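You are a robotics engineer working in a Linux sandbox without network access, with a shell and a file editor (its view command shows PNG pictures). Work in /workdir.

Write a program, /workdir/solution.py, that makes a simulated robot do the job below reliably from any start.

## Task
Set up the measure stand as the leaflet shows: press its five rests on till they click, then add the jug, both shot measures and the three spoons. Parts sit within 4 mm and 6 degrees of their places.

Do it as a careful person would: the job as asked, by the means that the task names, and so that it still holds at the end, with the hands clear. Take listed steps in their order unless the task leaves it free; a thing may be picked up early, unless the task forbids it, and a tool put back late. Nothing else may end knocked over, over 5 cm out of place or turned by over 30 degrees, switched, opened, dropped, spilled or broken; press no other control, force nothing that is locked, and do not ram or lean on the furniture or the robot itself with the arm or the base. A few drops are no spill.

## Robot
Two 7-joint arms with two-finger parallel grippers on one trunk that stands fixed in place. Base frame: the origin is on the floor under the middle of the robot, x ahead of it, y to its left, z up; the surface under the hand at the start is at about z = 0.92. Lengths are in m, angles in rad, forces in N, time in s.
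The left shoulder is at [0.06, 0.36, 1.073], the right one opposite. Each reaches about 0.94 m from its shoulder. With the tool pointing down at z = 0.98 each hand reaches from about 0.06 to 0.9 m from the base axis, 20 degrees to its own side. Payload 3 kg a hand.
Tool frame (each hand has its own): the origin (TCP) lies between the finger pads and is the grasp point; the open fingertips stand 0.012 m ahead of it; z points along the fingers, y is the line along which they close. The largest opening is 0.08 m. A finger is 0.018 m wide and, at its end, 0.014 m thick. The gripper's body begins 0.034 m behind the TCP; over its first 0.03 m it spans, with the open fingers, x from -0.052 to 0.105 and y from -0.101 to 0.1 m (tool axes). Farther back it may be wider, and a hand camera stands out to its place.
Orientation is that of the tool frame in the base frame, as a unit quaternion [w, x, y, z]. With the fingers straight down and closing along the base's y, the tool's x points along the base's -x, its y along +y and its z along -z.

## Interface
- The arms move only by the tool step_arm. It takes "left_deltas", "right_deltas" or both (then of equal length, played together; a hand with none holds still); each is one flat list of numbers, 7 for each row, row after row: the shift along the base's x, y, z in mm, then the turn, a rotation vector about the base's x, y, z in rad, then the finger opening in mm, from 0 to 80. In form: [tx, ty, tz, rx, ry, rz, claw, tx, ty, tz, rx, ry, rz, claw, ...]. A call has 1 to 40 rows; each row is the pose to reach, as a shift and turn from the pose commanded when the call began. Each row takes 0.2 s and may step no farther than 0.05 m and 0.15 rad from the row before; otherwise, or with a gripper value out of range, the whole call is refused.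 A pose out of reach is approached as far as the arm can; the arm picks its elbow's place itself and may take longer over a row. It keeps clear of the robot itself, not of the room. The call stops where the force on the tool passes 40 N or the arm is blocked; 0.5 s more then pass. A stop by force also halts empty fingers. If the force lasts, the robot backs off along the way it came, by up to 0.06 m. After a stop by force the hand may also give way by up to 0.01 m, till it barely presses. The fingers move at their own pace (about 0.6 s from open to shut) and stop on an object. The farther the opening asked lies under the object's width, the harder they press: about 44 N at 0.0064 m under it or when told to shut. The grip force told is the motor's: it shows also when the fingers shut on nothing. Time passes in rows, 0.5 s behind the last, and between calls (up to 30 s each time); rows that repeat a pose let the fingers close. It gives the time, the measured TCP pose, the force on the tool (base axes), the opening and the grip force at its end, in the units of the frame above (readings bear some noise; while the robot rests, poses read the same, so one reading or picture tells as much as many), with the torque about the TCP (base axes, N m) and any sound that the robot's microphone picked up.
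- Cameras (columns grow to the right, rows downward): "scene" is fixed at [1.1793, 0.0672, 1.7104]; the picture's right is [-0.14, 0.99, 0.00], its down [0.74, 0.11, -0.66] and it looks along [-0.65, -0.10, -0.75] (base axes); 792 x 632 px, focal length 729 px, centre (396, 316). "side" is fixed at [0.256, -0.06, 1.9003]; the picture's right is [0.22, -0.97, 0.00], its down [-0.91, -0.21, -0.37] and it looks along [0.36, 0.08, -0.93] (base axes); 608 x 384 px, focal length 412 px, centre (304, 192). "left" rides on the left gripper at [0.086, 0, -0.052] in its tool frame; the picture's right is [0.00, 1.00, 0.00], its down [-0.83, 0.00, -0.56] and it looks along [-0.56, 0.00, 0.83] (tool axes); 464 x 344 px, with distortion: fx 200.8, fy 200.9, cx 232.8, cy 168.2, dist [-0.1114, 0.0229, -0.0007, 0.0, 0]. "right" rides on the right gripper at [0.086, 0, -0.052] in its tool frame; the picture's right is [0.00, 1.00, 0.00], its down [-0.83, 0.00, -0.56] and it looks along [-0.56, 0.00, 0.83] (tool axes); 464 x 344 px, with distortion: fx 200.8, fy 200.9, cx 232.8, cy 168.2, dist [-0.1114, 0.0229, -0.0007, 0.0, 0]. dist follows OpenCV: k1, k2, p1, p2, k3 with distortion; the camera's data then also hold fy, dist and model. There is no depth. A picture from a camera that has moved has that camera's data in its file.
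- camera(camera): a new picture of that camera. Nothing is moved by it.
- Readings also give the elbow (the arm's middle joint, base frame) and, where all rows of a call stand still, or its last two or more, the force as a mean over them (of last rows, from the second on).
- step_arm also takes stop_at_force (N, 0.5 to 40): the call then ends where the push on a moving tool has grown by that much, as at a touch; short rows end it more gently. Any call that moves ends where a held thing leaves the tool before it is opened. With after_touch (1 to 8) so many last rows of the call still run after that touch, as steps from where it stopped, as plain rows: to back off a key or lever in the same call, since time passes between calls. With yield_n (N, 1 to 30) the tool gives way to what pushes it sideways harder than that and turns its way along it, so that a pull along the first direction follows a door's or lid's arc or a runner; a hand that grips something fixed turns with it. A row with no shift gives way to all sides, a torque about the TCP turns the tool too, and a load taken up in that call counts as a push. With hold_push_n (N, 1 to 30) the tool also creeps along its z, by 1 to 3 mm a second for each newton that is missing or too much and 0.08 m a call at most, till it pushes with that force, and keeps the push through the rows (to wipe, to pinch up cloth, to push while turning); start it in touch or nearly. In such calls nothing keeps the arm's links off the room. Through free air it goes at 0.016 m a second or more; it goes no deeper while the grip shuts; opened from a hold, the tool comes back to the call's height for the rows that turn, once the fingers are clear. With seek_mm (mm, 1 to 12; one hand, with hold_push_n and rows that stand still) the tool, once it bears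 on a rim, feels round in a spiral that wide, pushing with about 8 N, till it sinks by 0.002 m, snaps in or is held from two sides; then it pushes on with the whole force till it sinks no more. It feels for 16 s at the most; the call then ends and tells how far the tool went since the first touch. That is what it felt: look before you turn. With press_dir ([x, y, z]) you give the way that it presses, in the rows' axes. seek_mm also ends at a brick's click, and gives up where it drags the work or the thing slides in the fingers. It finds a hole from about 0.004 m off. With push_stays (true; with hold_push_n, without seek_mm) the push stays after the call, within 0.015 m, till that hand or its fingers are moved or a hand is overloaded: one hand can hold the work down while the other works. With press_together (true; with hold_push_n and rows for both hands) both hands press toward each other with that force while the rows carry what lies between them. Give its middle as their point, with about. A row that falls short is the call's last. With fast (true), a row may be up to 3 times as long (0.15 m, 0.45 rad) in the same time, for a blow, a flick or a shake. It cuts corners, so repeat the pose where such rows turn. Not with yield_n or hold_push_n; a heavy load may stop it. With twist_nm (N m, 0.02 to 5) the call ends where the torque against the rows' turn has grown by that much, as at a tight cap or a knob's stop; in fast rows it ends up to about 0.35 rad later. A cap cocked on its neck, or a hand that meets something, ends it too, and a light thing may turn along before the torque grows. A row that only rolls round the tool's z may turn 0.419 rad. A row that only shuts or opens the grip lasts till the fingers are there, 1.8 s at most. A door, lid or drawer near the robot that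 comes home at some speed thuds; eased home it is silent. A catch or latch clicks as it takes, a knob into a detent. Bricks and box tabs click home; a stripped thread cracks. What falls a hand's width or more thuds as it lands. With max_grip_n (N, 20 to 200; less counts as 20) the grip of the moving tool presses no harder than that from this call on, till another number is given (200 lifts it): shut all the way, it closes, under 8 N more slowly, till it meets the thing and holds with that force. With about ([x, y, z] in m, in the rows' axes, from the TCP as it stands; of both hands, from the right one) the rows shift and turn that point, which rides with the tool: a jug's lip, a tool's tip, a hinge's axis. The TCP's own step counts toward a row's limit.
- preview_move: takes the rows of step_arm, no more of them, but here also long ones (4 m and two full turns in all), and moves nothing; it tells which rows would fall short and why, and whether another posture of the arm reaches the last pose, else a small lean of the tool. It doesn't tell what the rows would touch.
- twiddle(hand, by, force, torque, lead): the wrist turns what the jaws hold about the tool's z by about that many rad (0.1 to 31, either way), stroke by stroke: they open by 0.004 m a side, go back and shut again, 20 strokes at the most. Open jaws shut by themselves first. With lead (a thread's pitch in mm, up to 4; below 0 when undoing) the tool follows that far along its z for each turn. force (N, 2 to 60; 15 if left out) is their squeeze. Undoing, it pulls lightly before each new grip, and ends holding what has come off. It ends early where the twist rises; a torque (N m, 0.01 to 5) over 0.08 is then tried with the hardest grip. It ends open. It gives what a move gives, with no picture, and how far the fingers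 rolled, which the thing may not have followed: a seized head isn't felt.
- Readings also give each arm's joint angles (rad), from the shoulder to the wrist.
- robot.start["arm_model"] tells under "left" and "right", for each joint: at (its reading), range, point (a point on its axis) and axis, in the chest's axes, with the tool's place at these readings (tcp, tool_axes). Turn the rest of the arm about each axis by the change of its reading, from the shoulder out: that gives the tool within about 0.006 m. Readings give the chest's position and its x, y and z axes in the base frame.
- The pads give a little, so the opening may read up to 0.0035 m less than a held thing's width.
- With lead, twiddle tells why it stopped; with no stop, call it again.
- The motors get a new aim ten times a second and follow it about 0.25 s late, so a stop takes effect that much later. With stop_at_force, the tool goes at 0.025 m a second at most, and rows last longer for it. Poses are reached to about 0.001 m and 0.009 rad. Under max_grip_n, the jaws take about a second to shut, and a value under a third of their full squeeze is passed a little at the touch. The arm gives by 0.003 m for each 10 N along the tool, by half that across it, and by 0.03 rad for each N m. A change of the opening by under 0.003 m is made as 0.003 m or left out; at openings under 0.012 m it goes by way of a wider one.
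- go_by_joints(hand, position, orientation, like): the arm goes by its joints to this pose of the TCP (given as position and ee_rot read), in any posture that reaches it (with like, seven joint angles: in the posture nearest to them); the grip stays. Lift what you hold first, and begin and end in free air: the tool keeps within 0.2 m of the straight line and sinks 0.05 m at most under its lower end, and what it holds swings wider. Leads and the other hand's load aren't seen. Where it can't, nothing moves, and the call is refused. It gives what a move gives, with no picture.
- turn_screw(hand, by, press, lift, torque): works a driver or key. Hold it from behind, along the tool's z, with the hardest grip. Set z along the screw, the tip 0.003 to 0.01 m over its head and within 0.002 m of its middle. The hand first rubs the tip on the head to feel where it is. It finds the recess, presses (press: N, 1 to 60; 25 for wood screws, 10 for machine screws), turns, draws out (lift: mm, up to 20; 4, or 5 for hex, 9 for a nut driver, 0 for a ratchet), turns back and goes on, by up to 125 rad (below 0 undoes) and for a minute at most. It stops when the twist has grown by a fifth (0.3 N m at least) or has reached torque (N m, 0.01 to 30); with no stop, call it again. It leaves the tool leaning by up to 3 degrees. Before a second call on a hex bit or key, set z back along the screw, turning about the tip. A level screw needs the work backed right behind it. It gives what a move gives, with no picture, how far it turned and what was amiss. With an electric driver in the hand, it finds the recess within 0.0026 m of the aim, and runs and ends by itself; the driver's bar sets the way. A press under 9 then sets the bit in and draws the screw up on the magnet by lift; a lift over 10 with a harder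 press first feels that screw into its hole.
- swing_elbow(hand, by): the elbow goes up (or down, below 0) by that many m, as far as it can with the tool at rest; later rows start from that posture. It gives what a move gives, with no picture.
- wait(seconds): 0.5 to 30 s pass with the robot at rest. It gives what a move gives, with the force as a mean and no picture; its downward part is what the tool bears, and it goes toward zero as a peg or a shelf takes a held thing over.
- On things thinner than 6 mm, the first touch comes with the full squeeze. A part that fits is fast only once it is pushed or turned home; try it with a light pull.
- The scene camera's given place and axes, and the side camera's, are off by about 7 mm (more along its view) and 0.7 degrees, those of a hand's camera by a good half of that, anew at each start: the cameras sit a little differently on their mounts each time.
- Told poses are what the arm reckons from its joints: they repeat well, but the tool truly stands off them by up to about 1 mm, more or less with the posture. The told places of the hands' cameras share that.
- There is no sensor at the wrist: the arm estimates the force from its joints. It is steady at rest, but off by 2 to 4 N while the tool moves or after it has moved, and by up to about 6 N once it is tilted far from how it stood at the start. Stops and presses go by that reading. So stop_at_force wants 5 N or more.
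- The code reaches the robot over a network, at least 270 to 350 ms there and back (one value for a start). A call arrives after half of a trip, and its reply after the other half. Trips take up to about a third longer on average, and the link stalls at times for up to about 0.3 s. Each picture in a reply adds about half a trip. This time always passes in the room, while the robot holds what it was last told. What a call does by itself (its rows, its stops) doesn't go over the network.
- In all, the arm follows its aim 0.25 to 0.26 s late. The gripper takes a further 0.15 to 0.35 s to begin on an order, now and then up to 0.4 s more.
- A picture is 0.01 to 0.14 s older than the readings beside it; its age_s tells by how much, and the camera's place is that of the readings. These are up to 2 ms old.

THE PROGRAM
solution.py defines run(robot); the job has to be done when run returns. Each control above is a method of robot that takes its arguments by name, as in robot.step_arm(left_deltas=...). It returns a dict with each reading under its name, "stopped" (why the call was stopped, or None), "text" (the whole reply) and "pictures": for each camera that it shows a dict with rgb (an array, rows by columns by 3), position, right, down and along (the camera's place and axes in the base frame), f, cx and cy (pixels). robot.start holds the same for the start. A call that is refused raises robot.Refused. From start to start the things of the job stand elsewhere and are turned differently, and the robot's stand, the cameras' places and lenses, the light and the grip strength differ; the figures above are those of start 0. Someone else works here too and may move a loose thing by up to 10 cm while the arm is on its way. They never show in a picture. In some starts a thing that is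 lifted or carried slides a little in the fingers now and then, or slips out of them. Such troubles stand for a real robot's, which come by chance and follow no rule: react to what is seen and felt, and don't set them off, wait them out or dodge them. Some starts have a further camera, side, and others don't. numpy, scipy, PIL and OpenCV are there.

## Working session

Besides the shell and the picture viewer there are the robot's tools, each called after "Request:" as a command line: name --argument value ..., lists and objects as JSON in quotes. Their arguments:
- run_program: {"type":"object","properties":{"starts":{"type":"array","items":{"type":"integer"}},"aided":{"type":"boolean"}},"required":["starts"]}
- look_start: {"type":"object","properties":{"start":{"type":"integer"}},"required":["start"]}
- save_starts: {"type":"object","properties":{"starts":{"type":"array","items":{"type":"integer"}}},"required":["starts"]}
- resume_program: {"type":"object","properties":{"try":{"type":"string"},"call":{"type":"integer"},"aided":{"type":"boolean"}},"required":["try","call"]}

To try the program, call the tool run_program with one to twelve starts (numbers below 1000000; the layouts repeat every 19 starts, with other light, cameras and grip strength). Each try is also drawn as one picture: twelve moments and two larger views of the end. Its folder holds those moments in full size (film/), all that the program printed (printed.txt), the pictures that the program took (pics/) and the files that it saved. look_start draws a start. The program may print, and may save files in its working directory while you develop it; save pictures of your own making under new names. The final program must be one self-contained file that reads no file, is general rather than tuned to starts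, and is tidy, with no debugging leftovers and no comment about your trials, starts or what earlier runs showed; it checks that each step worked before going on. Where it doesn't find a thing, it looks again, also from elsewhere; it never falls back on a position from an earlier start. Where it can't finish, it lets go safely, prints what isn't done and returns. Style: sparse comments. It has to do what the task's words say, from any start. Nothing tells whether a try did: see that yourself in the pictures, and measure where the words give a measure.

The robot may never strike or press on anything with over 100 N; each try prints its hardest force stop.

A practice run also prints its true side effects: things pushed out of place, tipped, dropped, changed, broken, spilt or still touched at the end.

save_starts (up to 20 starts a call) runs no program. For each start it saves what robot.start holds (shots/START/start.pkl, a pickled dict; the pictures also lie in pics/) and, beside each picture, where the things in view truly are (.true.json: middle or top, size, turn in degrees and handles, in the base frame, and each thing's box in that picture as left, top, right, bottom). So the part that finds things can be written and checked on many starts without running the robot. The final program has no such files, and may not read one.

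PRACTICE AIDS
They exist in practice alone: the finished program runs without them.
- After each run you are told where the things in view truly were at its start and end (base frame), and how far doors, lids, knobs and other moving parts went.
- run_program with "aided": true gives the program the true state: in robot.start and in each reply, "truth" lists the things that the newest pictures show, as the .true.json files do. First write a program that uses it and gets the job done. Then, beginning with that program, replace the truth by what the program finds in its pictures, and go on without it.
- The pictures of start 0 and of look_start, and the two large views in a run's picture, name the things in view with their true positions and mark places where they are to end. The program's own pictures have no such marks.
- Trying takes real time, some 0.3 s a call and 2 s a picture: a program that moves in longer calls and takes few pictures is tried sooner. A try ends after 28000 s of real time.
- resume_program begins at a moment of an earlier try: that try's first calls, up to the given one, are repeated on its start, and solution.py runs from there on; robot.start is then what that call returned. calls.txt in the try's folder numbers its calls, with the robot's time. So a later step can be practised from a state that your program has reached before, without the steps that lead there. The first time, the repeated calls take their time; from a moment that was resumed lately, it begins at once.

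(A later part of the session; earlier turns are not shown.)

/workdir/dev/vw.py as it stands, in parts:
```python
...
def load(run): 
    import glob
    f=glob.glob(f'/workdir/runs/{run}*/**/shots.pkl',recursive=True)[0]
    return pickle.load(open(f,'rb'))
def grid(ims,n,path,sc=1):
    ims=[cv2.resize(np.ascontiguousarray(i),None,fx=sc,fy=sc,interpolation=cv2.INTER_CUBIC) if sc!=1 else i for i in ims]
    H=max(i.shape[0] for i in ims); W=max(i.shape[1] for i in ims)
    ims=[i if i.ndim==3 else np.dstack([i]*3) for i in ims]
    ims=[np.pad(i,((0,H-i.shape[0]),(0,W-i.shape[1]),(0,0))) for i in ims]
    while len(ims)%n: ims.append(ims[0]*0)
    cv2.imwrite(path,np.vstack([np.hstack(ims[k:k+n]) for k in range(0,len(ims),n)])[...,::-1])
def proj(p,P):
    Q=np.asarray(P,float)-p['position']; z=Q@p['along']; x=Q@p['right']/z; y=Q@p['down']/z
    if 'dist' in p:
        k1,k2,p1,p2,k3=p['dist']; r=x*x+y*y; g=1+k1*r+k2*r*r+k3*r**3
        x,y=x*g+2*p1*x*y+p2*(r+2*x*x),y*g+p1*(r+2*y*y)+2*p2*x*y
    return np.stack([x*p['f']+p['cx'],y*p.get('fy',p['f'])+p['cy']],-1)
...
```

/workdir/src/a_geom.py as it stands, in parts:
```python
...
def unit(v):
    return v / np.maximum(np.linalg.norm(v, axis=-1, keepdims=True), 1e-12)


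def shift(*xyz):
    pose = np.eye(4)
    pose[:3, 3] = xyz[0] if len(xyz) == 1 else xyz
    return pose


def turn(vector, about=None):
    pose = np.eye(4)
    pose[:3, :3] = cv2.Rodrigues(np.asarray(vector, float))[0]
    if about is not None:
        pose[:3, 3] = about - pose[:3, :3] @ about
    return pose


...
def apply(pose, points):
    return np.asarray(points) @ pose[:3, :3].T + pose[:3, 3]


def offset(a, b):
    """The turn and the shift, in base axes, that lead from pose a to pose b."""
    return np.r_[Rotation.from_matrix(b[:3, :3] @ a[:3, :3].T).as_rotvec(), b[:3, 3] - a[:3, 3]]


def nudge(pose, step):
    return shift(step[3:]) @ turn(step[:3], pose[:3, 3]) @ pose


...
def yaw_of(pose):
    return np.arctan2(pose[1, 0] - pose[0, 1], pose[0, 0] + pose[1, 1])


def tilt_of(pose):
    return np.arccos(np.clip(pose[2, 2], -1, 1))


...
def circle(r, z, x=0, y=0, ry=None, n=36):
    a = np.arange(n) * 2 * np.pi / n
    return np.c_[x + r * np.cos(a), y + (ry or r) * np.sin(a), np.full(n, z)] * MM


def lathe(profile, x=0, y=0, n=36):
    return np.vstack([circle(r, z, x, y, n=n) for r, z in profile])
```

View /workdir/v/a.png

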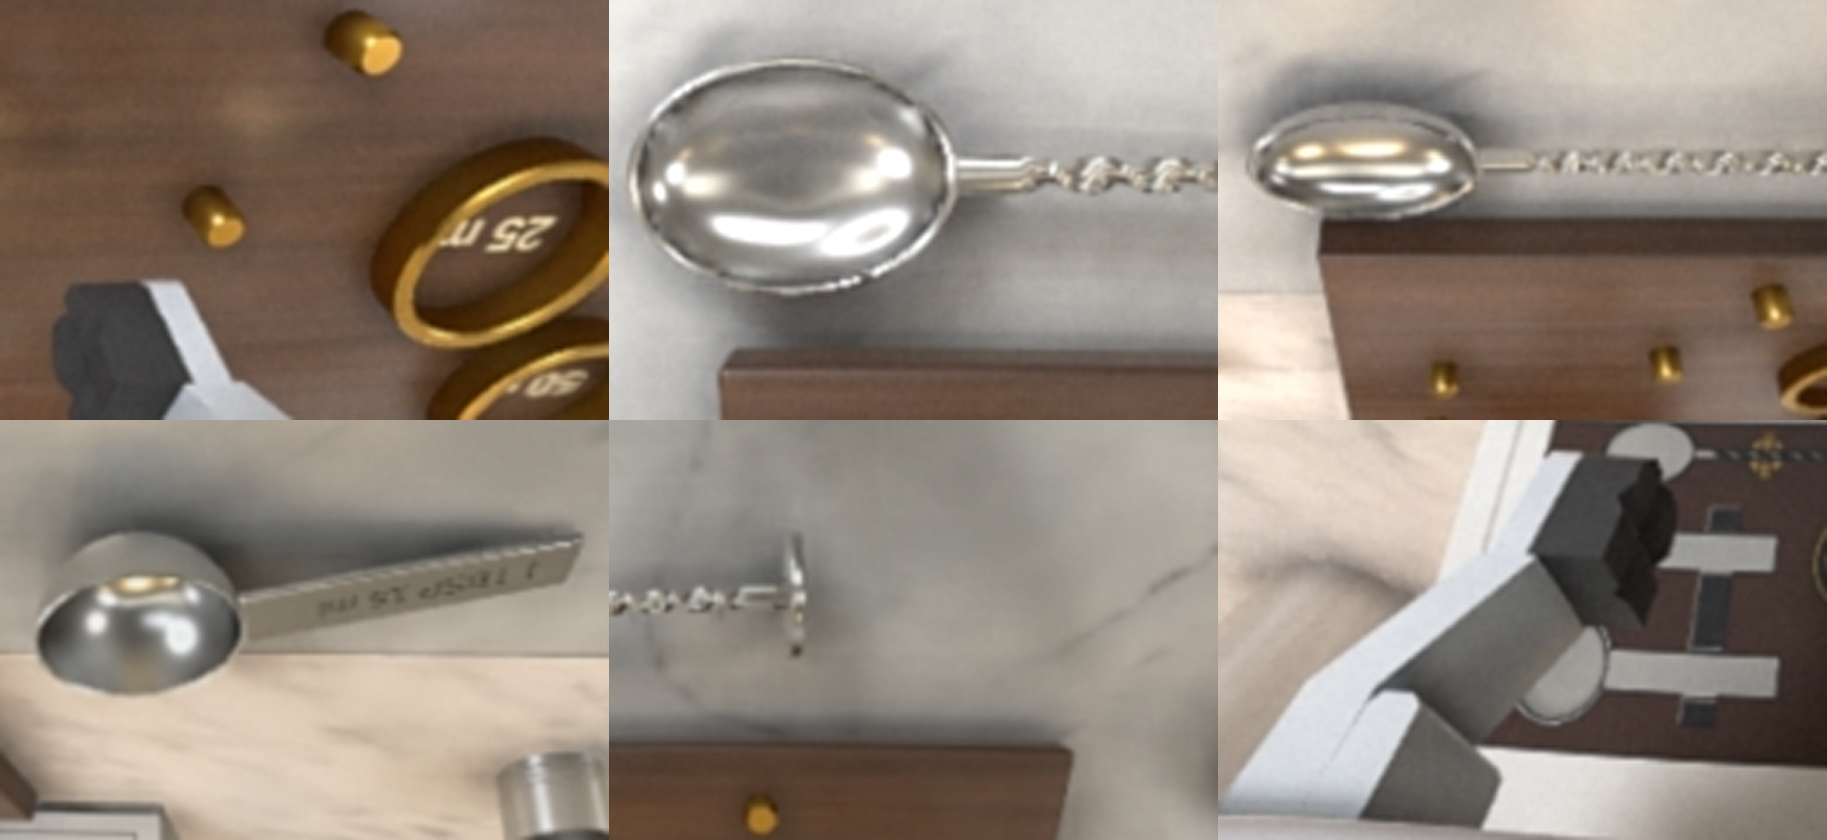

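```bash
cd /workdir && cat > src/c_vision.py <<'E'
# ---------------------------------------------------------------- pictures

FOCAL, MIDDLE, SIZE = 200.0, np.array([260.0, 182.0]), (520, 364)


class View:
    """A hand camera's picture, undistorted and white-balanced."""

    def __init__(self, picture, hand, tool, gap, mounts):
        self.hand, self.tool, self.gap, self.mounts = hand, tool, gap, mounts
        axes = np.c_[picture["right"], picture["down"], picture["along"]]
        self.told = shift(picture["position"])
        self.told[:3, :3] = Rotation.from_matrix(axes).as_matrix()
        lens = np.array([[picture["f"], 0, picture["cx"]],
                         [0, picture.get("fy", picture["f"]), picture["cy"]], [0, 0, 1]])
        ideal = np.array([[FOCAL, 0, MIDDLE[0]], [0, FOCAL, MIDDLE[1]], [0, 0, 1]])
        u, v = cv2.initUndistortRectifyMap(lens, np.array(picture.get("dist", [0.0] * 5), float),
                                           None, ideal, SIZE, cv2.CV_32F)
        rgb = np.ascontiguousarray(picture["rgb"], np.float32)
        rgb = cv2.remap(rgb, u, v, cv2.INTER_CUBIC, borderMode=cv2.BORDER_REPLICATE)
        rows, columns = picture["rgb"].shape[:2]
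        self.clear = (u > 2) & (u < columns - 3) & (v > 2) & (v < rows - 3)
        self.clear[[0, -1]] = self.clear[:, [0, -1]] = False
        self.clear[int(MIDDLE[1] + 0.75 * FOCAL):] = False
        self.clear &= ~self.cover([apply(tool, s) for s in finger_solids(gap)], 3)
        self.rgb = np.clip(rgb, 0, 255) / self._white(rgb)
        self.cache = {}

    def _white(self, rgb):
        pixels = rgb[::3, ::3][self.clear[::3, ::3]]
        pale = pixels[pixels.min(1) >= np.percentile(pixels.min(1), 70)]
        return np.maximum(np.median(pale, 0), 30).astype(np.float32)

    @property
    def pose(self):
        return self.told @ self.mounts[self.hand]

    def project(self, points):
        seen = apply(inv(self.pose), points)
        return FOCAL * seen[..., :2] / np.maximum(seen[..., 2:], 0.005) + MIDDLE

    def cover(self, solids, grow=0):
        mask = np.zeros(SIZE[::-1], np.uint8)
        for solid in solids:
            hull = cv2.convexHull(np.clip(self.project(solid), -4000, 4000).astype(np.float32))
            cv2.fillConvexPoly(mask, np.round(hull * 8).astype(np.int32), 1, shift=3)
        if grow:
            mask = cv2.dilate(mask, np.ones((2 * grow + 1, 2 * grow + 1), np.uint8))
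        return mask > 0

    def tone(self, colour):
        """How well each pixel has this colour, from 0 to 1."""
        if colour not in self.cache:
            r, g, b = cv2.GaussianBlur(self.rgb, (0, 0), 0.7).transpose(2, 0, 1)
            self.cache[colour] = COLOURS[colour](r, g, b).astype(np.float32)
        return self.cache[colour]

    def slope(self, colour):
        """A tone's gradient; with no colour, the edges of any kind as doubled-angle vectors."""
        if ("slope", colour) not in self.cache:
            image = cv2.GaussianBlur(self.tone(colour) if colour else self.rgb, (0, 0), 1.2 if colour else 0.6)
            gx, gy = (cv2.Sobel(image, -1, *d, scale=0.125) for d in ((1, 0), (0, 1)))
            if colour:
                field = np.dstack([gx, gy]) * 3.5
            else:
                field = np.dstack([(gx * gx - gy * gy).mean(2), (2 * gx * gy).mean(2)])
                field /= np.linalg.norm(field, axis=2, keepdims=True) + 0.025 ** 2
                field = cv2.GaussianBlur(field, (0, 0), 0.7)
            self.cache["slope", colour] = field * self.clear[..., None]
        return self.cache["slope", colour]


def ramp(value, zero, one):
    return np.clip((value - zero) / (one - zero), 0, 1)


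COLOURS = {
    "black": lambda r, g, b: ramp(g, 0.55, 0.38) * ramp((r + 0.05) / (b + 0.05), 1.4, 1.2),
    "brass": lambda r, g, b: ramp((b + 0.03) / (g + 0.03), 0.6, 0.42) * ramp(r - b, 0.1, 0.25),
    "walnut": lambda r, g, b: ramp((r + 0.02) / (g + 0.02), 1.12, 1.25) * ramp(g, 0.65, 0.5),
    "blue": lambda r, g, b: ramp((b + 0.03) / (r + 0.03), 1.1, 1.25) * ramp(r, 0.65, 0.5),
}


def pick(image, uv):
    """The pixels nearest to these places."""
    u = np.clip((uv[..., 0] + 0.5).astype(np.int32), 0, SIZE[0] - 1)
    v = np.clip((uv[..., 1] + 0.5).astype(np.int32), 0, SIZE[1] - 1)
    return image[v, u]


def sample(image, uv):
    uv = uv.astype(np.float32)
    return cv2.remap(image, uv[..., 0], uv[..., 1], cv2.INTER_LINEAR)


class Contour:
    """Where a shape's edges should be in a view: points, pixels and outward normals."""

    def __init__(self, shape, pose, view, spacing=3.0, hidden=None):
        camera = view.pose
        relative = inv(camera) @ pose
        points, tangents, outer = shape.edges(relative, spacing / FOCAL)
        seen, tangents = apply(relative, points), tangents @ relative[:3, :3].T
        depth = np.maximum(seen[:, 2:], 0.005)
        flat = seen[:, :2] / depth
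        along = unit(tangents[:, :2] - flat * tangents[:, 2:])
        normal = np.c_[along[:, 1], -along[:, 0]]
        uv = FOCAL * flat + MIDDLE
        keep = pick(view.clear, uv) & (seen[:, 2] > 0.02)
        if hidden is not None:
            keep &= ~pick(hidden, uv)
        self.total = len(keep)
        self.uv, self.normal, self.outer = uv[keep], normal[keep], outer[keep]
        self.seen, self.points = seen[keep], apply(camera, seen[keep])
        self.pull_seen = (FOCAL * np.c_[normal, -(normal * flat).sum(1)] / depth)[keep]
        self.pull = self.pull_seen @ camera[:3, :3].T

    def search(self, view, reach, colour=None):
        """How far out along each normal the picture's edge lies (px), and how clear it is."""
        steps = np.arange(-reach - 1.5, reach + 1.6, 0.5)
        line = self.uv[:, None] + steps[:, None] * self.normal[:, None]
        side = self.normal[:, None, ::-1] * [1, -1]
        image = view.tone(colour) if colour else view.rgb
        profile = sum(sample(image, line + k * side) for k in (-1, 0, 1)) / 3
        change = profile[:, :-2] - profile[:, 2:]
        edge = change * self.outer[:, None] * 0.3 if colour else np.sqrt((change ** 2).mean(2))
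        edge = np.maximum(edge, 0) * pick(view.clear, line[:, 1:-1])
        before, peak, after = edge[:, :-2], edge[:, 1:-1], edge[:, 2:]
        strength = peak / (peak + 0.04) * (peak > before) * (peak >= after) * (peak > 0.012)
        best = np.argmax(strength * np.exp(-0.7 * (steps[2:-2] / reach) ** 2), 1)
        at = np.arange(len(best)), best
        bend = np.minimum(before[at] - 2 * peak[at] + after[at], -1e-6)
        return steps[2:-2][best] + np.clip(0.25 * (before[at] - after[at]) / bend, -0.3, 0.3), strength[at]


def spread(turns, shifts):
    return np.r_[np.broadcast_to(turns, 3) * DEG, np.broadcast_to(shifts, 3) * MM]


def fit(shape, pose, views, slack, reaches=(4, 3, 2, 2, 1.5), colour=None, calibrate=False, prior=None):
    """Moves a pose till the shape's edges lie on the pictures' edges.

    slack is how far it may stray from the prior; with calibrate the cameras' mounts are fitted too.
    """
    prior = pose if prior is None else prior
    hands = sorted({v.hand for v in views}) if calibrate else []
    for reach in reaches:
        stiffness = np.r_[slack, np.tile(spread(0.5, 5), len(hands))] ** -2.0
        strayed = np.concatenate([offset(prior, pose)] + [offset(np.eye(4), views[0].mounts[h]) for h in hands])
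        normal, pull = np.diag(stiffness), -stiffness * strayed
        for view in views:
            contour = Contour(shape, pose, view)
            if len(contour.uv) < 4:
                continue
            gap, strength = contour.search(view, reach, colour if reach > 2 else None)
            weight = strength ** 2 / (1 + (gap / (0.45 * reach)) ** 2) ** 2
            rows = np.zeros((len(gap), len(stiffness)))
            rows[:, :6] = np.c_[np.cross(contour.points - pose[:3, 3], contour.pull), contour.pull]
            if calibrate:
                at = 6 + 6 * hands.index(view.hand)
                rows[:, at:at + 6] = -np.c_[np.cross(contour.seen, contour.pull_seen), contour.pull_seen]
            normal += (rows.T * weight) @ rows
            pull += (rows.T * weight) @ gap
        step = np.linalg.solve(normal, pull)
        pose = nudge(pose, step[:6])
        for i, hand in enumerate(hands):
            mounts = views[0].mounts
            mounts[hand] = mounts[hand] @ nudge(np.eye(4), step[6 + 6 * i:12 + 6 * i])
    return pose


E
cat > src/b_shapes.py <<'E'
# ---------------------------------------------------------------- shapes (sizes in mm)

class Shape:
    """Convex solids, whose joint outline shows, and wires: edges seen from the side they face."""

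    def __init__(self, solids, wires=(), colour=None):
        self.solids, self.colour = solids, colour
        self.wires = [(np.asarray(w), np.asarray(facing, float)) for w, facing in wires]

    def edges(self, relative, spacing):
        """Points and tangents along the edges seen by a camera, and which are on the outline."""
        def flatten(points):
            seen = apply(relative, points)
            return seen[:, :2] / np.maximum(seen[:, 2:], 0.005)

        def walk(path):
            length = np.r_[0, np.cumsum(np.linalg.norm(np.diff(np.clip(flatten(path), -3, 3), axis=0), axis=1))]
            at = np.arange(min(spacing, length[-1]) / 2, length[-1], spacing)
            i = np.clip(np.searchsorted(length, at) - 1, 0, len(path) - 2)
            share = (at - length[i]) / np.maximum(length[i + 1] - length[i], 1e-9)
            return path[i] + share[:, None] * (path[i + 1] - path[i]), path[i + 1] - path[i]

        hulls, found = [], []
        for solid in self.solids:
            flat = flatten(solid)
            ring = cv2.convexHull(flat.astype(np.float32), returnPoints=False)[:, 0]
            ring = np.r_[ring, ring[0]]
            outward = unit(np.diff(flat[ring], axis=0))[:, ::-1] * [1, -1]
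            hulls.append((outward, (outward * flat[ring[:-1]]).sum(1)))
            found.append(walk(solid[ring]))
        owner = np.concatenate([np.full(len(p), i) for i, (p, _) in enumerate(found)])
        points, tangents = (np.vstack(a) for a in zip(*found))
        if len(hulls) > 1:
            normals = unit(flatten(points + 1e-3 * tangents) - flatten(points))[:, ::-1] * [1, -1]
            beside = flatten(points) + normals * 0.8 / FOCAL
            free = np.ones(len(points), bool)
            for i, (outward, limit) in enumerate(hulls):
                free &= (owner == i) | ((beside @ outward.T - limit).max(1) > 0)
            points, tangents = points[free], tangents[free]
        outer = len(points)
        eye = inv(relative)[:3, 3]
        for wire, facing in self.wires:
            if unit(eye - wire.mean(0)) @ facing > 0.15:
                more = walk(wire)
                points, tangents = np.vstack([points, more[0]]), np.vstack([tangents, more[1]])
        return points, tangents, np.arange(len(points)) < outer


def loop(points, facing=Z):
    return np.vstack([points, points[:1]]), facing


def finger_solids(gap):
    """The fingers in the tool frame."""
    half = gap / MM / 2
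    finger = [np.vstack([box((-9, 9), (half, half + 14), (12,)), box((-9, 9), (half, half + 15), (-6,))]),
              np.vstack([box((-9, 9), (half + 7, half + 15), (-4,)), box((-10.5, 10.5), (half + 8, half + 26.5), (-28,))]),
              box((-10.5, 10.5), (half, half + 26.5), (-24, -40))]
    return finger + [solid * [1, -1, 1] for solid in finger]


E
cat > build.sh <<'E'
#!/bin/bash
cd /workdir; cat src/[a-z]_*.py > solution.py; cp solution.py dev/sol.py
E
chmod +x build.sh; ./build.sh
cat > dev/dv.py <<'E'
import sys; sys.path.insert(0,'/workdir/dev')
from sol import *
from vw import load, grid
def mkviews(S,mounts=None):
    mounts=mounts or {'left':np.eye(4),'right':np.eye(4)}
    V=[]
    for s in S:
        T=np.eye(4); T[:3,:3]=s['R']; T[:3,3]=s['tcp']
        V.append(View(s,s['hand'],T,s.get('gap',0.08),mounts))
    return V
def show(view,items,sc=3,crop=True,pad=12,gam=1.0,size=None,base=None):
    im=(np.clip((view.rgb if base is None else np.dstack([base]*3))*0.85,0,1)**gam*255).astype('uint8').copy()
    im[~view.clear]=(im[~view.clear]*0.7+np.array([0,0,70])).astype('uint8')
    C=[Contour(s,p,view) for s,p in items]
    uv=np.vstack([c.uv for c in C]) if C else np.zeros((0,2))
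    x0,y0,x1,y1=0,0,*SIZE
    if crop and len(uv):
        x0,y0=np.maximum(uv.min(0).astype(int)-pad,0); x1,y1=np.minimum(uv.max(0).astype(int)+pad,SIZE)
    if size: sc=min(size[0]/(x1-x0),size[1]/(y1-y0))
    im=cv2.resize(im[y0:y1,x0:x1],None,fx=sc,fy=sc,interpolation=cv2.INTER_CUBIC)
    for p in uv: cv2.circle(im,tuple(np.round(((p-[x0,y0]+0.5)*sc-0.5)*8).astype(int)),8,(255,0,255),-1,cv2.LINE_AA,3)
    return im
def fitshape(make,p0,obs,free=None,iters=6,calib=False,reaches=(3,3,2,2,1.5,1.5),pw=0.02):
    """obs: list of [pose,views,slack]; shape params by finite differences on nearest contour"""
    from scipy.spatial import cKDTree
    p=dict(p0); keys=free or list(p); priors=[o[0] for o in obs]
    for reach in reaches:
        sh=make(**p); alt=[make(**{**p,k:p[k]+0.2}) for k in keys]
        n=len(keys); N=n+6*len(obs)+12; A=np.zeros((N,N)); b=np.zeros(N)
        A[:n,:n]+=np.eye(n)*pw; b[:n]-=pw*np.array([p[k]-p0[k] for k in keys])
        mounts=obs[0][1][0].mounts
        for j,h in enumerate(HANDS):
            a=n+6*len(obs)+6*j; st=spread(.5,5)**-2.0*(1 if calib else 1e9)
            A[a:a+6,a:a+6]+=np.diag(st); b[a:a+6]-=st*offset(np.eye(4),mounts[h])*calib
        res=[]
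        for i,(pose,views,slack) in enumerate(obs):
            a=n+6*i; A[a:a+6,a:a+6]+=np.diag(slack**-2.0); b[a:a+6]-=slack**-2.0*offset(priors[i],pose)
            for v in views:
                c=Contour(sh,pose,v,2.0)
                if len(c.uv)<4: continue
                g,s=c.search(v,reach); w=s**2/(1+(g/(0.45*reach))**2)**2
                J=np.zeros((len(g),N))
                for k,al in enumerate(alt):
                    c2=Contour(al,pose,v,0.5)
                    d,ix=cKDTree(np.c_[c2.points*2000,c2.normal*3]).query(np.c_[c.points*2000,c.normal*3])
                    J[:,k]=((c2.uv[ix]-c.uv)*c.normal).sum(1)/0.2*(d<2)
                J[:,a:a+6]=np.c_[np.cross(c.points-pose[:3,3],c.pull),c.pull]
                m=n+6*len(obs)+6*HANDS.index(v.hand)
                J[:,m:m+6]=-np.c_[np.cross(c.seen,c.pull_seen),c.pull_seen]
                A+=(J.T*w)@J; b+=(J.T*w)@g; res.append((np.sum(w*g*g),np.sum(w),len(w)))
        st=np.linalg.solve(A,b)
        for k,key in enumerate(keys): p[key]+=st[k]
        for i,o in enumerate(obs): o[0]=nudge(o[0],st[n+6*i:n+6*i+6])
        if calib:
            for j,h in enumerate(HANDS):
                a=n+6*len(obs)+6*j; mounts[h]=mounts[h]@nudge(np.eye(4),st[a:a+6])
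    r=np.sum(res,0); print('rms',np.sqrt(r[0]/r[1]).round(3),'w',(r[1]/r[2]).round(2),{k:round(float(p[k]),2) for k in keys})
    return p
def ps(T): return '%s yaw %.1f tilt %.1f'%(np.round(T[:3,3]*1000,1),yaw_of(T)/DEG,tilt_of(T)/DEG)
def pm(m): return {h:(np.round(offset(np.eye(4),m[h])[:3]/DEG,2).tolist(),np.round(m[h][:3,3]*1000,2).tolist()) for h in m}
E
cat > /tmp/t1.py <<'E'
import sys; sys.path.insert(0,'/workdir/dev')
from dv import *
S=load('004'); V=mkviews(S)
def make(t,h,jx,jy,jr,jR,ax,ay,bx,by,r,R,pr,f1x,f1y,f2x,f2y,h1x,h1y,h2x,h2y,c1x,c1y,c2x,c2y):
    W=[loop(circle(jr,h,jx,jy,n=72)),loop(circle(jR,h,jx,jy,n=72))]
    for x,y in((ax,ay),(bx,by)): W+=[loop(circle(r,h,x,y)),loop(circle(R,h,x,y))]
    for x,y in((f1x,f1y),(f2x,f2y),(h1x,h1y),(h2x,h2y),(c1x,c1y),(c2x,c2y)): W.append(loop(circle(pr,h,x,y)))
    return Shape([box((-67.5,67.5),(-165,165),(0,t))],W)
p=dict(t=14,h=22,jx=17,jy=106,jr=39,jR=42,ax=41,ay=26,bx=-7,by=-11,r=20,R=23,pr=3,f1x=-52,f1y=91,f2x=-52,f2y=-59,h1x=41,h1y=-75,h2x=-15,h2y=-75,c1x=38,c1y=-135,c2x=-10,c2y=-135)
pose=shift(0.636,0.002,0.92)
VV=V[:7]+V[9:15]
pose=fit(Shape([box((-67.5,67.5),(-165,165),(0,14))]),pose,VV,spread([.01,.01,1],[3,3,.3]),(12,8,8,5,3,2),calibrate=True)
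print(ps(pose),pm(V[0].mounts))
grid([show(V[k],[(make(**p),pose)],2,crop=False) for k in (1,4,10,13)],2,'/workdir/v/a.png')
E
python3 /tmp/t1.py
```

```text
[636.4   2.3 920. ] yaw 0.1 tilt 0.0 {'left': ([0.04, 0.11, -0.04], [1.02, 0.13, -3.49]), 'right': ([0.28, 0.02, -0.15], [2.52, 1.43, 1.91])}
```

View /workdir/v/a.png

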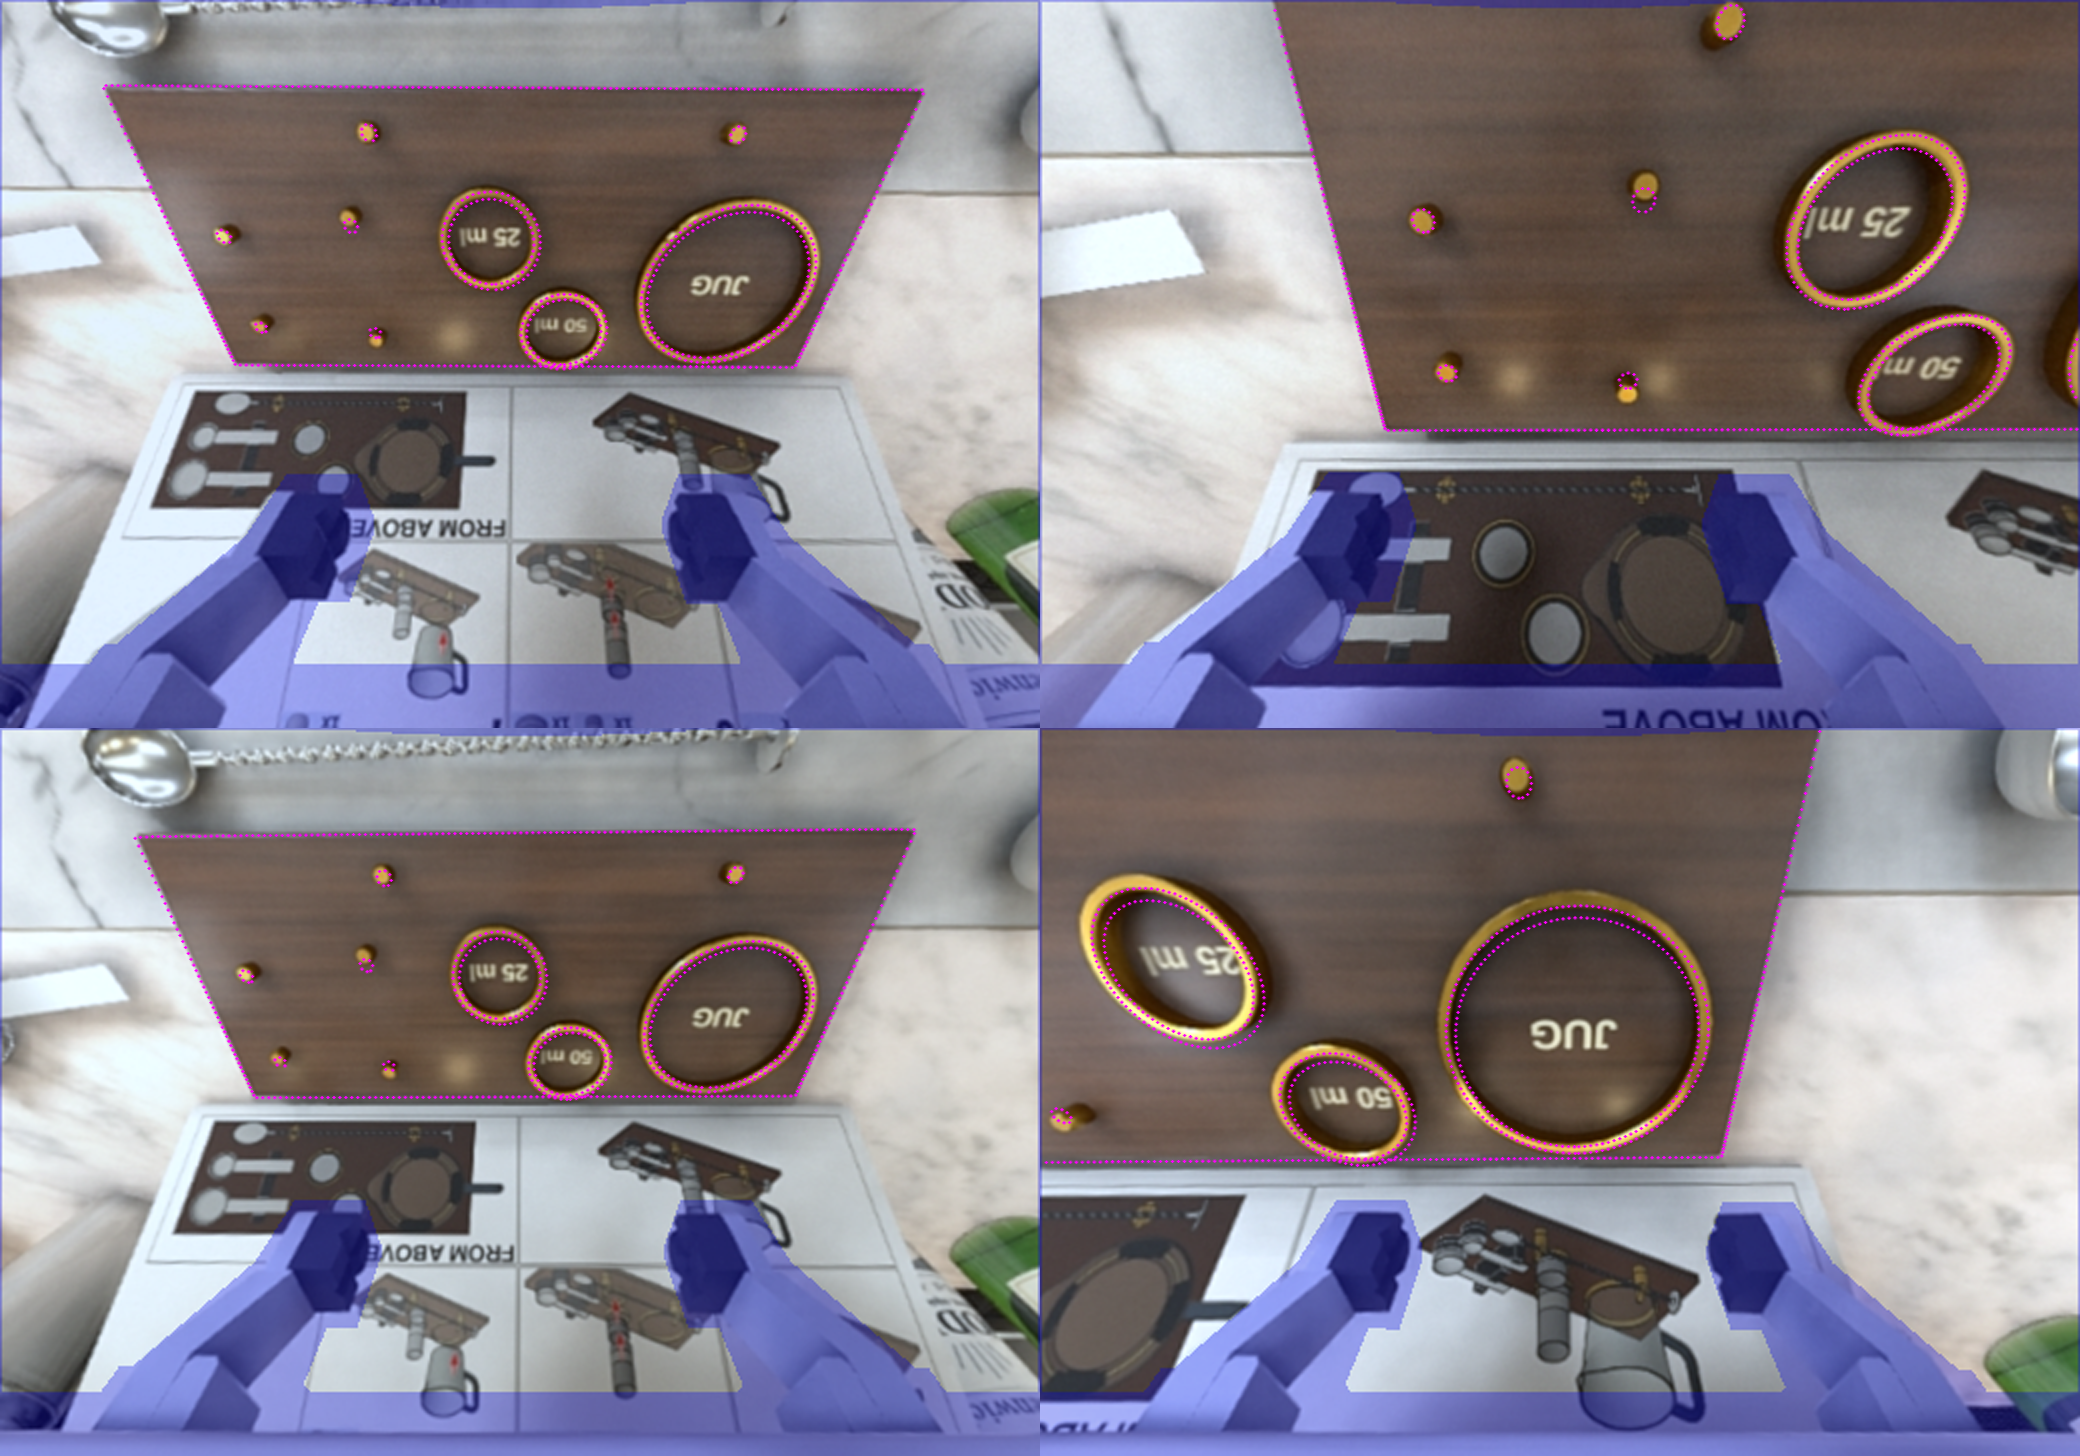

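```bash
cd /workdir && python3 - <<'E'
s=open('/tmp/t1.py').read()
s=s.replace('h1x=41','h1x=45').replace('h2x=-15','h2x=-19').replace('jx=17','jx=15.5').replace('ax=41','ax=40').replace('bx=-7','bx=-8')
s=s[:s.index('grid(')]+'''
obs=[[pose,VV,spread([.01,.01,1],[3,3,.3])]]
p=fitshape(make,p,obs,calib=True,reaches=(2,2,2,1.5,1.5,1.5,1.5))
pose=obs[0][0]; print(ps(pose),pm(V[0].mounts))
import pickle; pickle.dump(V[0].mounts,open('/workdir/dev/m004.pkl','wb'))
for k,v in enumerate(VV):
    q=fit(make(**p),pose,[v],spread([.01,.01,1],[3,3,.01]),(2,1.5,1.5)); print(k,np.round(offset(pose,q)[[2,3,4]]*1000,2),end=' ')
S3=load('003'); V3=mkviews(S3); pose=shift(0.686,-0.048,0.92)
pose=fit(Shape([box((-67.5,67.5),(-165,165),(0,14))]),pose,V3[4:],spread([.01,.01,1],[.3,.3,.3]),(12,8,8,5,3,2),calibrate=True)
pose=fit(make(**p),pose,V3[4:],spread([.01,.01,1],[.3,.3,.1]),calibrate=True)
print(ps(pose),pm(V3[0].mounts)); pickle.dump(V3[0].mounts,open('/workdir/dev/m003.pkl','wb'))
'''
open('/tmp/t2.py','w').write(s)
E
time python3 /tmp/t2.py
```

```text
[636.4   2.3 920. ] yaw 0.1 tilt 0.0 {'left': ([0.04, 0.11, -0.04], [1.02, 0.13, -3.49]), 'right': ([0.28, 0.02, -0.15], [2.52, 1.43, 1.91])}
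rms 0.303 w 0.39 {'t': 12.91, 'h': 21.69, 'jx': 15.65, 'jy': 105.04, 'jr': 39.75, 'jR': 43.0, 'ax': 39.78, 'ay': 24.99, 'bx': -8.26, 'by': -11.98, 'r': 19.8, 'R': 23.07, 'pr': 3.05, 'f1x': -52.2, 'f1y': 90.16, 'f2x': -52.21, 'f2y': -60.07, 'h1x': 45.6, 'h1y': -75.19, 'h2x': -18.59, 'h2y': -75.18, 'c1x': 36.96, 'c1y': -135.37, 'c2x': -10.1, 'c2y': -135.34}
[636.8   2.6 920.1] yaw 0.2 tilt 0.0 {'left': ([0.32, 0.19, -0.29], [1.21, 1.55, -2.01]), 'right': ([0.21, 0.1, -0.21], [2.53, 1.01, 2.98])}
0 [-0.24  0.12  0.03] 1 [-0.06 -0.03  0.05] 2 [-1.93  0.33 -0.37] 3 [-0.65  0.05 -0.01] 4 [-0.64  0.07  0.04] 5 [-0.53 -0.07  0.11] 6 [ 2.45  0.01 -0.21] 7 [-1.69 -0.11 -0.12] 8 [-0.94  0.01  0.05] 9 [-2.69 -1.53  0.21] 10 [-1.53  0.12 -1.76] 11 [-0.68 -0.04 -0.07] 12 [-1.2  -0.07  0.05] [686.4 -48.  919.7] yaw -0.2 tilt 0.0 {'left': ([0.0, 0.0, 0.0], [0.0, 0.0, 0.0]), 'right': ([0.44, -0.21, 0.04], [6.31, -1.69, -0.93])}
real	0m9.829s
user	0m18.176s
sys	0m0.187s
```

```bash
cd /workdir && python3 - <<'E'
import re
p='src/b_shapes.py'; s=open(p).read()
s=s.replace('''    """Convex solids, whose joint outline shows, and wires: edges seen from the side they face."""
''','''    """Convex solids, whose joint outline shows, and wires: edges seen from the side they face.

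    An edge's sign is 1 where the shape's colour lies inside it, -1 where outside, 0 if unknown.
    """
''')
s=s.replace('''        self.solids, self.colour = solids, colour
        self.wires = [(np.asarray(w), np.asarray(facing, float)) for w, facing in wires]
''','''        self.solids, self.wires, self.colour = solids, wires, colour
''')
s=s.replace('''"""Points and tangents along the edges seen by a camera, and which are on the outline."""''','''"""Points, tangents and signs along the edges that a camera sees."""''')
s=s.replace('''        outer = len(points)
''','''        signs = np.ones(len(points))
''')
s=s.replace('for wire, facing in self.wires:','for wire, facing, sign in self.wires:')
s=s.replace('''        return points, tangents, np.arange(len(points)) < outer
''','''                signs = np.r_[signs, np.full(len(more[0]), sign)]
        return points, tangents, signs
''')
s=s.replace('''def loop(points, facing=Z):
    return np.vstack([points, points[:1]]), facing
''','''def loop(points, facing=Z, sign=0):
    return np.vstack([points[::-1], points[-1:]]), facing, sign
''')
open(p,'w').write(s)
p='src/c_vision.py'; s=open(p).read()
s=s.replace('tangents, outer =','tangents, signs =').replace('self.outer = uv[keep], normal[keep], outer[keep]','self.signs = uv[keep], normal[keep], signs[keep]').replace('self.outer[:, None]','self.signs[:, None]')
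s=s.replace('colour if reach > 2 else None)','colour)')
s=s.replace('''COLOURS = {
''','''COLOURS = {
    "dark": lambda r, g, b: 3 * (1 - r),
''')
open(p,'w').write(s)
p='dev/dv.py'; s=open(p).read()
s=s.replace('pw=0.02):','pw=0.02,colour=None):').replace('c.search(v,reach)','c.search(v,reach,colour)')
open(p,'w').write(s)
s=open('/tmp/t2.py').read()
s=s.replace('jx,jy,n=72)),loop(circle(jR,h,jx,jy,n=72))','jx,jy,n=72),Z,1),loop(circle(jR,h,jx,jy,n=72),Z,-1)').replace('loop(circle(r,h,x,y)),loop(circle(R,h,x,y))','loop(circle(r,h,x,y),Z,1),loop(circle(R,h,x,y),Z,-1)').replace('loop(circle(pr,h,x,y))','loop(circle(pr,h,x,y),Z,-1)')
s=s.replace('calibrate=True','calibrate=True,colour="dark"').replace('reaches=(2,2,2,1.5,1.5,1.5,1.5)','reaches=(4,3,3,2,2,2,1.5,1.5,1.5,1.5),colour="dark"').replace('(2,1.5,1.5))','(3,2,1.5,1.5),"dark")')
s=s.replace('def make(t,','def make(W_,L_,t,').replace('box((-67.5,67.5),(-165,165),(0,t))','box((-W_,W_),(-L_,L_),(0,t))').replace('dict(t=14','dict(W_=67.5,L_=165,t=14')
open('/tmp/t2.py','w').write(s)
E
./build.sh; export OMP_NUM_THREADS=1; time python3 /tmp/t2.py
```

```text
[636.7   2.5 920.2] yaw 0.1 tilt 0.0 {'left': ([0.02, 0.06, 0.09], [1.39, 0.02, -3.3]), 'right': ([0.26, -0.01, -0.13], [2.68, 1.63, 2.02])}
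rms 0.283 w 0.36 {'W_': 67.13, 'L_': 164.45, 't': 13.23, 'h': 21.45, 'jx': 16.03, 'jy': 104.97, 'jr': 39.73, 'jR': 43.2, 'ax': 40.04, 'ay': 25.0, 'bx': -7.96, 'by': -11.95, 'r': 19.74, 'R': 23.09, 'pr': 3.03, 'f1x': -51.87, 'f1y': 90.09, 'f2x': -51.86, 'f2y': -59.93, 'h1x': 45.86, 'h1y': -75.08, 'h2x': -18.28, 'h2y': -75.05, 'c1x': 37.22, 'c1y': -135.26, 'c2x': -9.81, 'c2y': -135.19}
[636.6   2.4 920.2] yaw 0.2 tilt 0.0 {'left': ([0.3, 0.2, -0.32], [0.94, 1.39, -1.71]), 'right': ([0.21, 0.05, -0.22], [2.58, 0.93, 3.26])}
0 [-0.36  0.12 -0.03] 1 [-0.33 -0.04  0.03] 2 [-1.81  0.54 -0.21] 3 [0.77 0.01 0.06] 4 [-0.55  0.07 -0.03] 5 [-0.43 -0.05  0.23] 6 [ 2.78  0.08 -0.19] 7 [-0.93 -0.09 -0.17] 8 [-0.45 -0.02 -0.04] 9 [-1.93 -1.24  0.37] 10 [-0.18  0.04 -1.94] 11 [-0.57 -0.04 -0.04] 12 [-1.01 -0.15  0.14] [686.5 -48.  919.7] yaw -0.1 tilt 0.0 {'left': ([0.0, 0.0, 0.0], [0.0, 0.0, 0.0]), 'right': ([0.45, -0.18, 0.01], [6.31, -1.43, -0.39])}
real	0m14.507s
user	0m14.342s
sys	0m0.200s
```

```bash
cd /workdir && cat > /tmp/t3.py <<'E'
import sys,pickle; sys.path.insert(0,'/workdir/dev')
from dv import *
V=mkviews(load('003'),pickle.load(open('/workdir/dev/m003.pkl','rb')))
ims=[]
def handle(L,w,H,h,a,b):
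    return Shape([box((-L,L),(-w,w),(0,h)),box((-a,a),(-w,w),(0,H)),box((b,L),(-w,w),(0,H)),box((-L,-b),(-w,w),(0,H))],colour='black')
p=dict(L=42,w=7,H=34,h=26,a=14,b=33)
T=shift(0.505,-0.284,0.928)@turn(Z*89*DEG)
T=fit(handle(**p),T,V[:6],spread([.1,.1,3],[3,3,.3]),(8,6,4,3),'black')
obs=[[T,V[:6],spread([.1,.1,3],[3,3,.1])]]
p=fitshape(handle,p,obs); print(ps(obs[0][0]))
ims+=[show(V[k],[(handle(**p),obs[0][0])],size=(450,300),gam=.7) for k in (0,2,5)]
def cup(r,h,ri): return Shape([lathe([(r,0),(r,h)])],[loop(circle(ri,h))])
for c,p in (((0.506,-0.144),dict(r=21.5,h=18,ri=18)),((0.506,-0.204),dict(r=16.5,h=21,ri=13))):
    T=shift(*c,0.928); T=fit(cup(**p),T,V[4:10],spread([.1,.1,.1],[3,3,.3]),(8,6,4,3),'black')
    obs=[[T,V[4:10],spread(.1,[3,3,.1])]]; p=fitshape(cup,p,obs); print(ps(obs[0][0]))
    ims+=[show(V[5],[(cup(**p),obs[0][0])],size=(450,300),gam=.7)]
def fork(r,h,H,t,a,b,c,d,m):
    pr=np.array([(x,y,z) for y in(-t,t) for x,z in((a,h),(b,h),(c,H),(d,H),(a,m))])*MM
    return Shape([lathe([(r,0),(r,h)]),pr,pr*[-1,1,1]])
p=dict(r=8.5,h=25,H=38,t=2.5,a=2.3,b=8,c=10.5,d=8.5,m=30)
obs=[]
for c,az in (((0.524,-0.091,0.9365),46),((0.52,-0.003,0.9285),-32)):
    best=None
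    for az2 in (az,az+90,az+180,az+270):
      for roll in (-40,0,40):
        T=shift(c)@turn(Z*az2*DEG)@turn(Y*90*DEG)@turn(Z*(90+roll)*DEG)@shift(0,0,-0.019)
        T=fit(fork(**p),T,V[6:10],spread([20,20,20],[3,3,1]),(8,6,4,3),'brass')
        T=fit(fork(**p),T,V[6:10],spread([20,20,20],[3,3,1]))
        sc=0
        for v in V[6:10]:
            C=Contour(fork(**p),T,v); g,s=C.search(v,2); sc+=np.mean(s*np.exp(-g*g))
        if best is None or sc>best[0]: best=(sc,T,az2,roll)
    print(best[0],best[2:],ps(best[1]),np.round(best[1][:3,:3],2).T.tolist()); obs.append([best[1],V[6:10],spread(10,2)])
p=fitshape(fork,p,obs)
ims+=[show(V[k],[(fork(**p),o[0])],size=(450,300)) for o in obs for k in (8,9)]
grid(ims,3,'/workdir/v/a.png')
E
export OMP_NUM_THREADS=1; time python3 /tmp/t3.py
```

```text
rms 0.343 w 0.34 {'L': 41.65, 'w': 6.93, 'H': 33.77, 'h': 27.27, 'a': 13.92, 'b': 33.2}
[ 506.  -284.1  927.2] yaw 89.4 tilt 0.5
rms 0.287 w 0.3 {'r': 21.38, 'h': 18.14, 'ri': 18.32}
[ 507.3 -144.   926.7] yaw -0.0 tilt 0.1
rms 0.274 w 0.33 {'r': 16.35, 'h': 21.14, 'ri': 13.28}
[ 506.6 -204.1  927.2] yaw 0.0 tilt 0.0
1.975598161407883 (46, 40) [ 511.1 -103.6  935.3] yaw 131.5 tilt 88.4 [[-0.67, 0.75, -0.0], [-0.02, -0.02, 1.0], [0.75, 0.67, 0.03]]
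1.9951476202230185 (-32, 40) [504.4   7.2 928.3] yaw 62.1 tilt 90.9 [[0.53, 0.85, 0.07], [-0.02, -0.06, 1.0], [0.85, -0.53, -0.02]]
rms 0.256 w 0.32 {'r': 8.43, 'h': 24.24, 'H': 37.81, 't': 2.84, 'a': 3.01, 'b': 8.33, 'c': 10.24, 'd': 8.2, 'm': 30.84}
real	0m2.716s
user	0m2.578s
sys	0m0.116s
```

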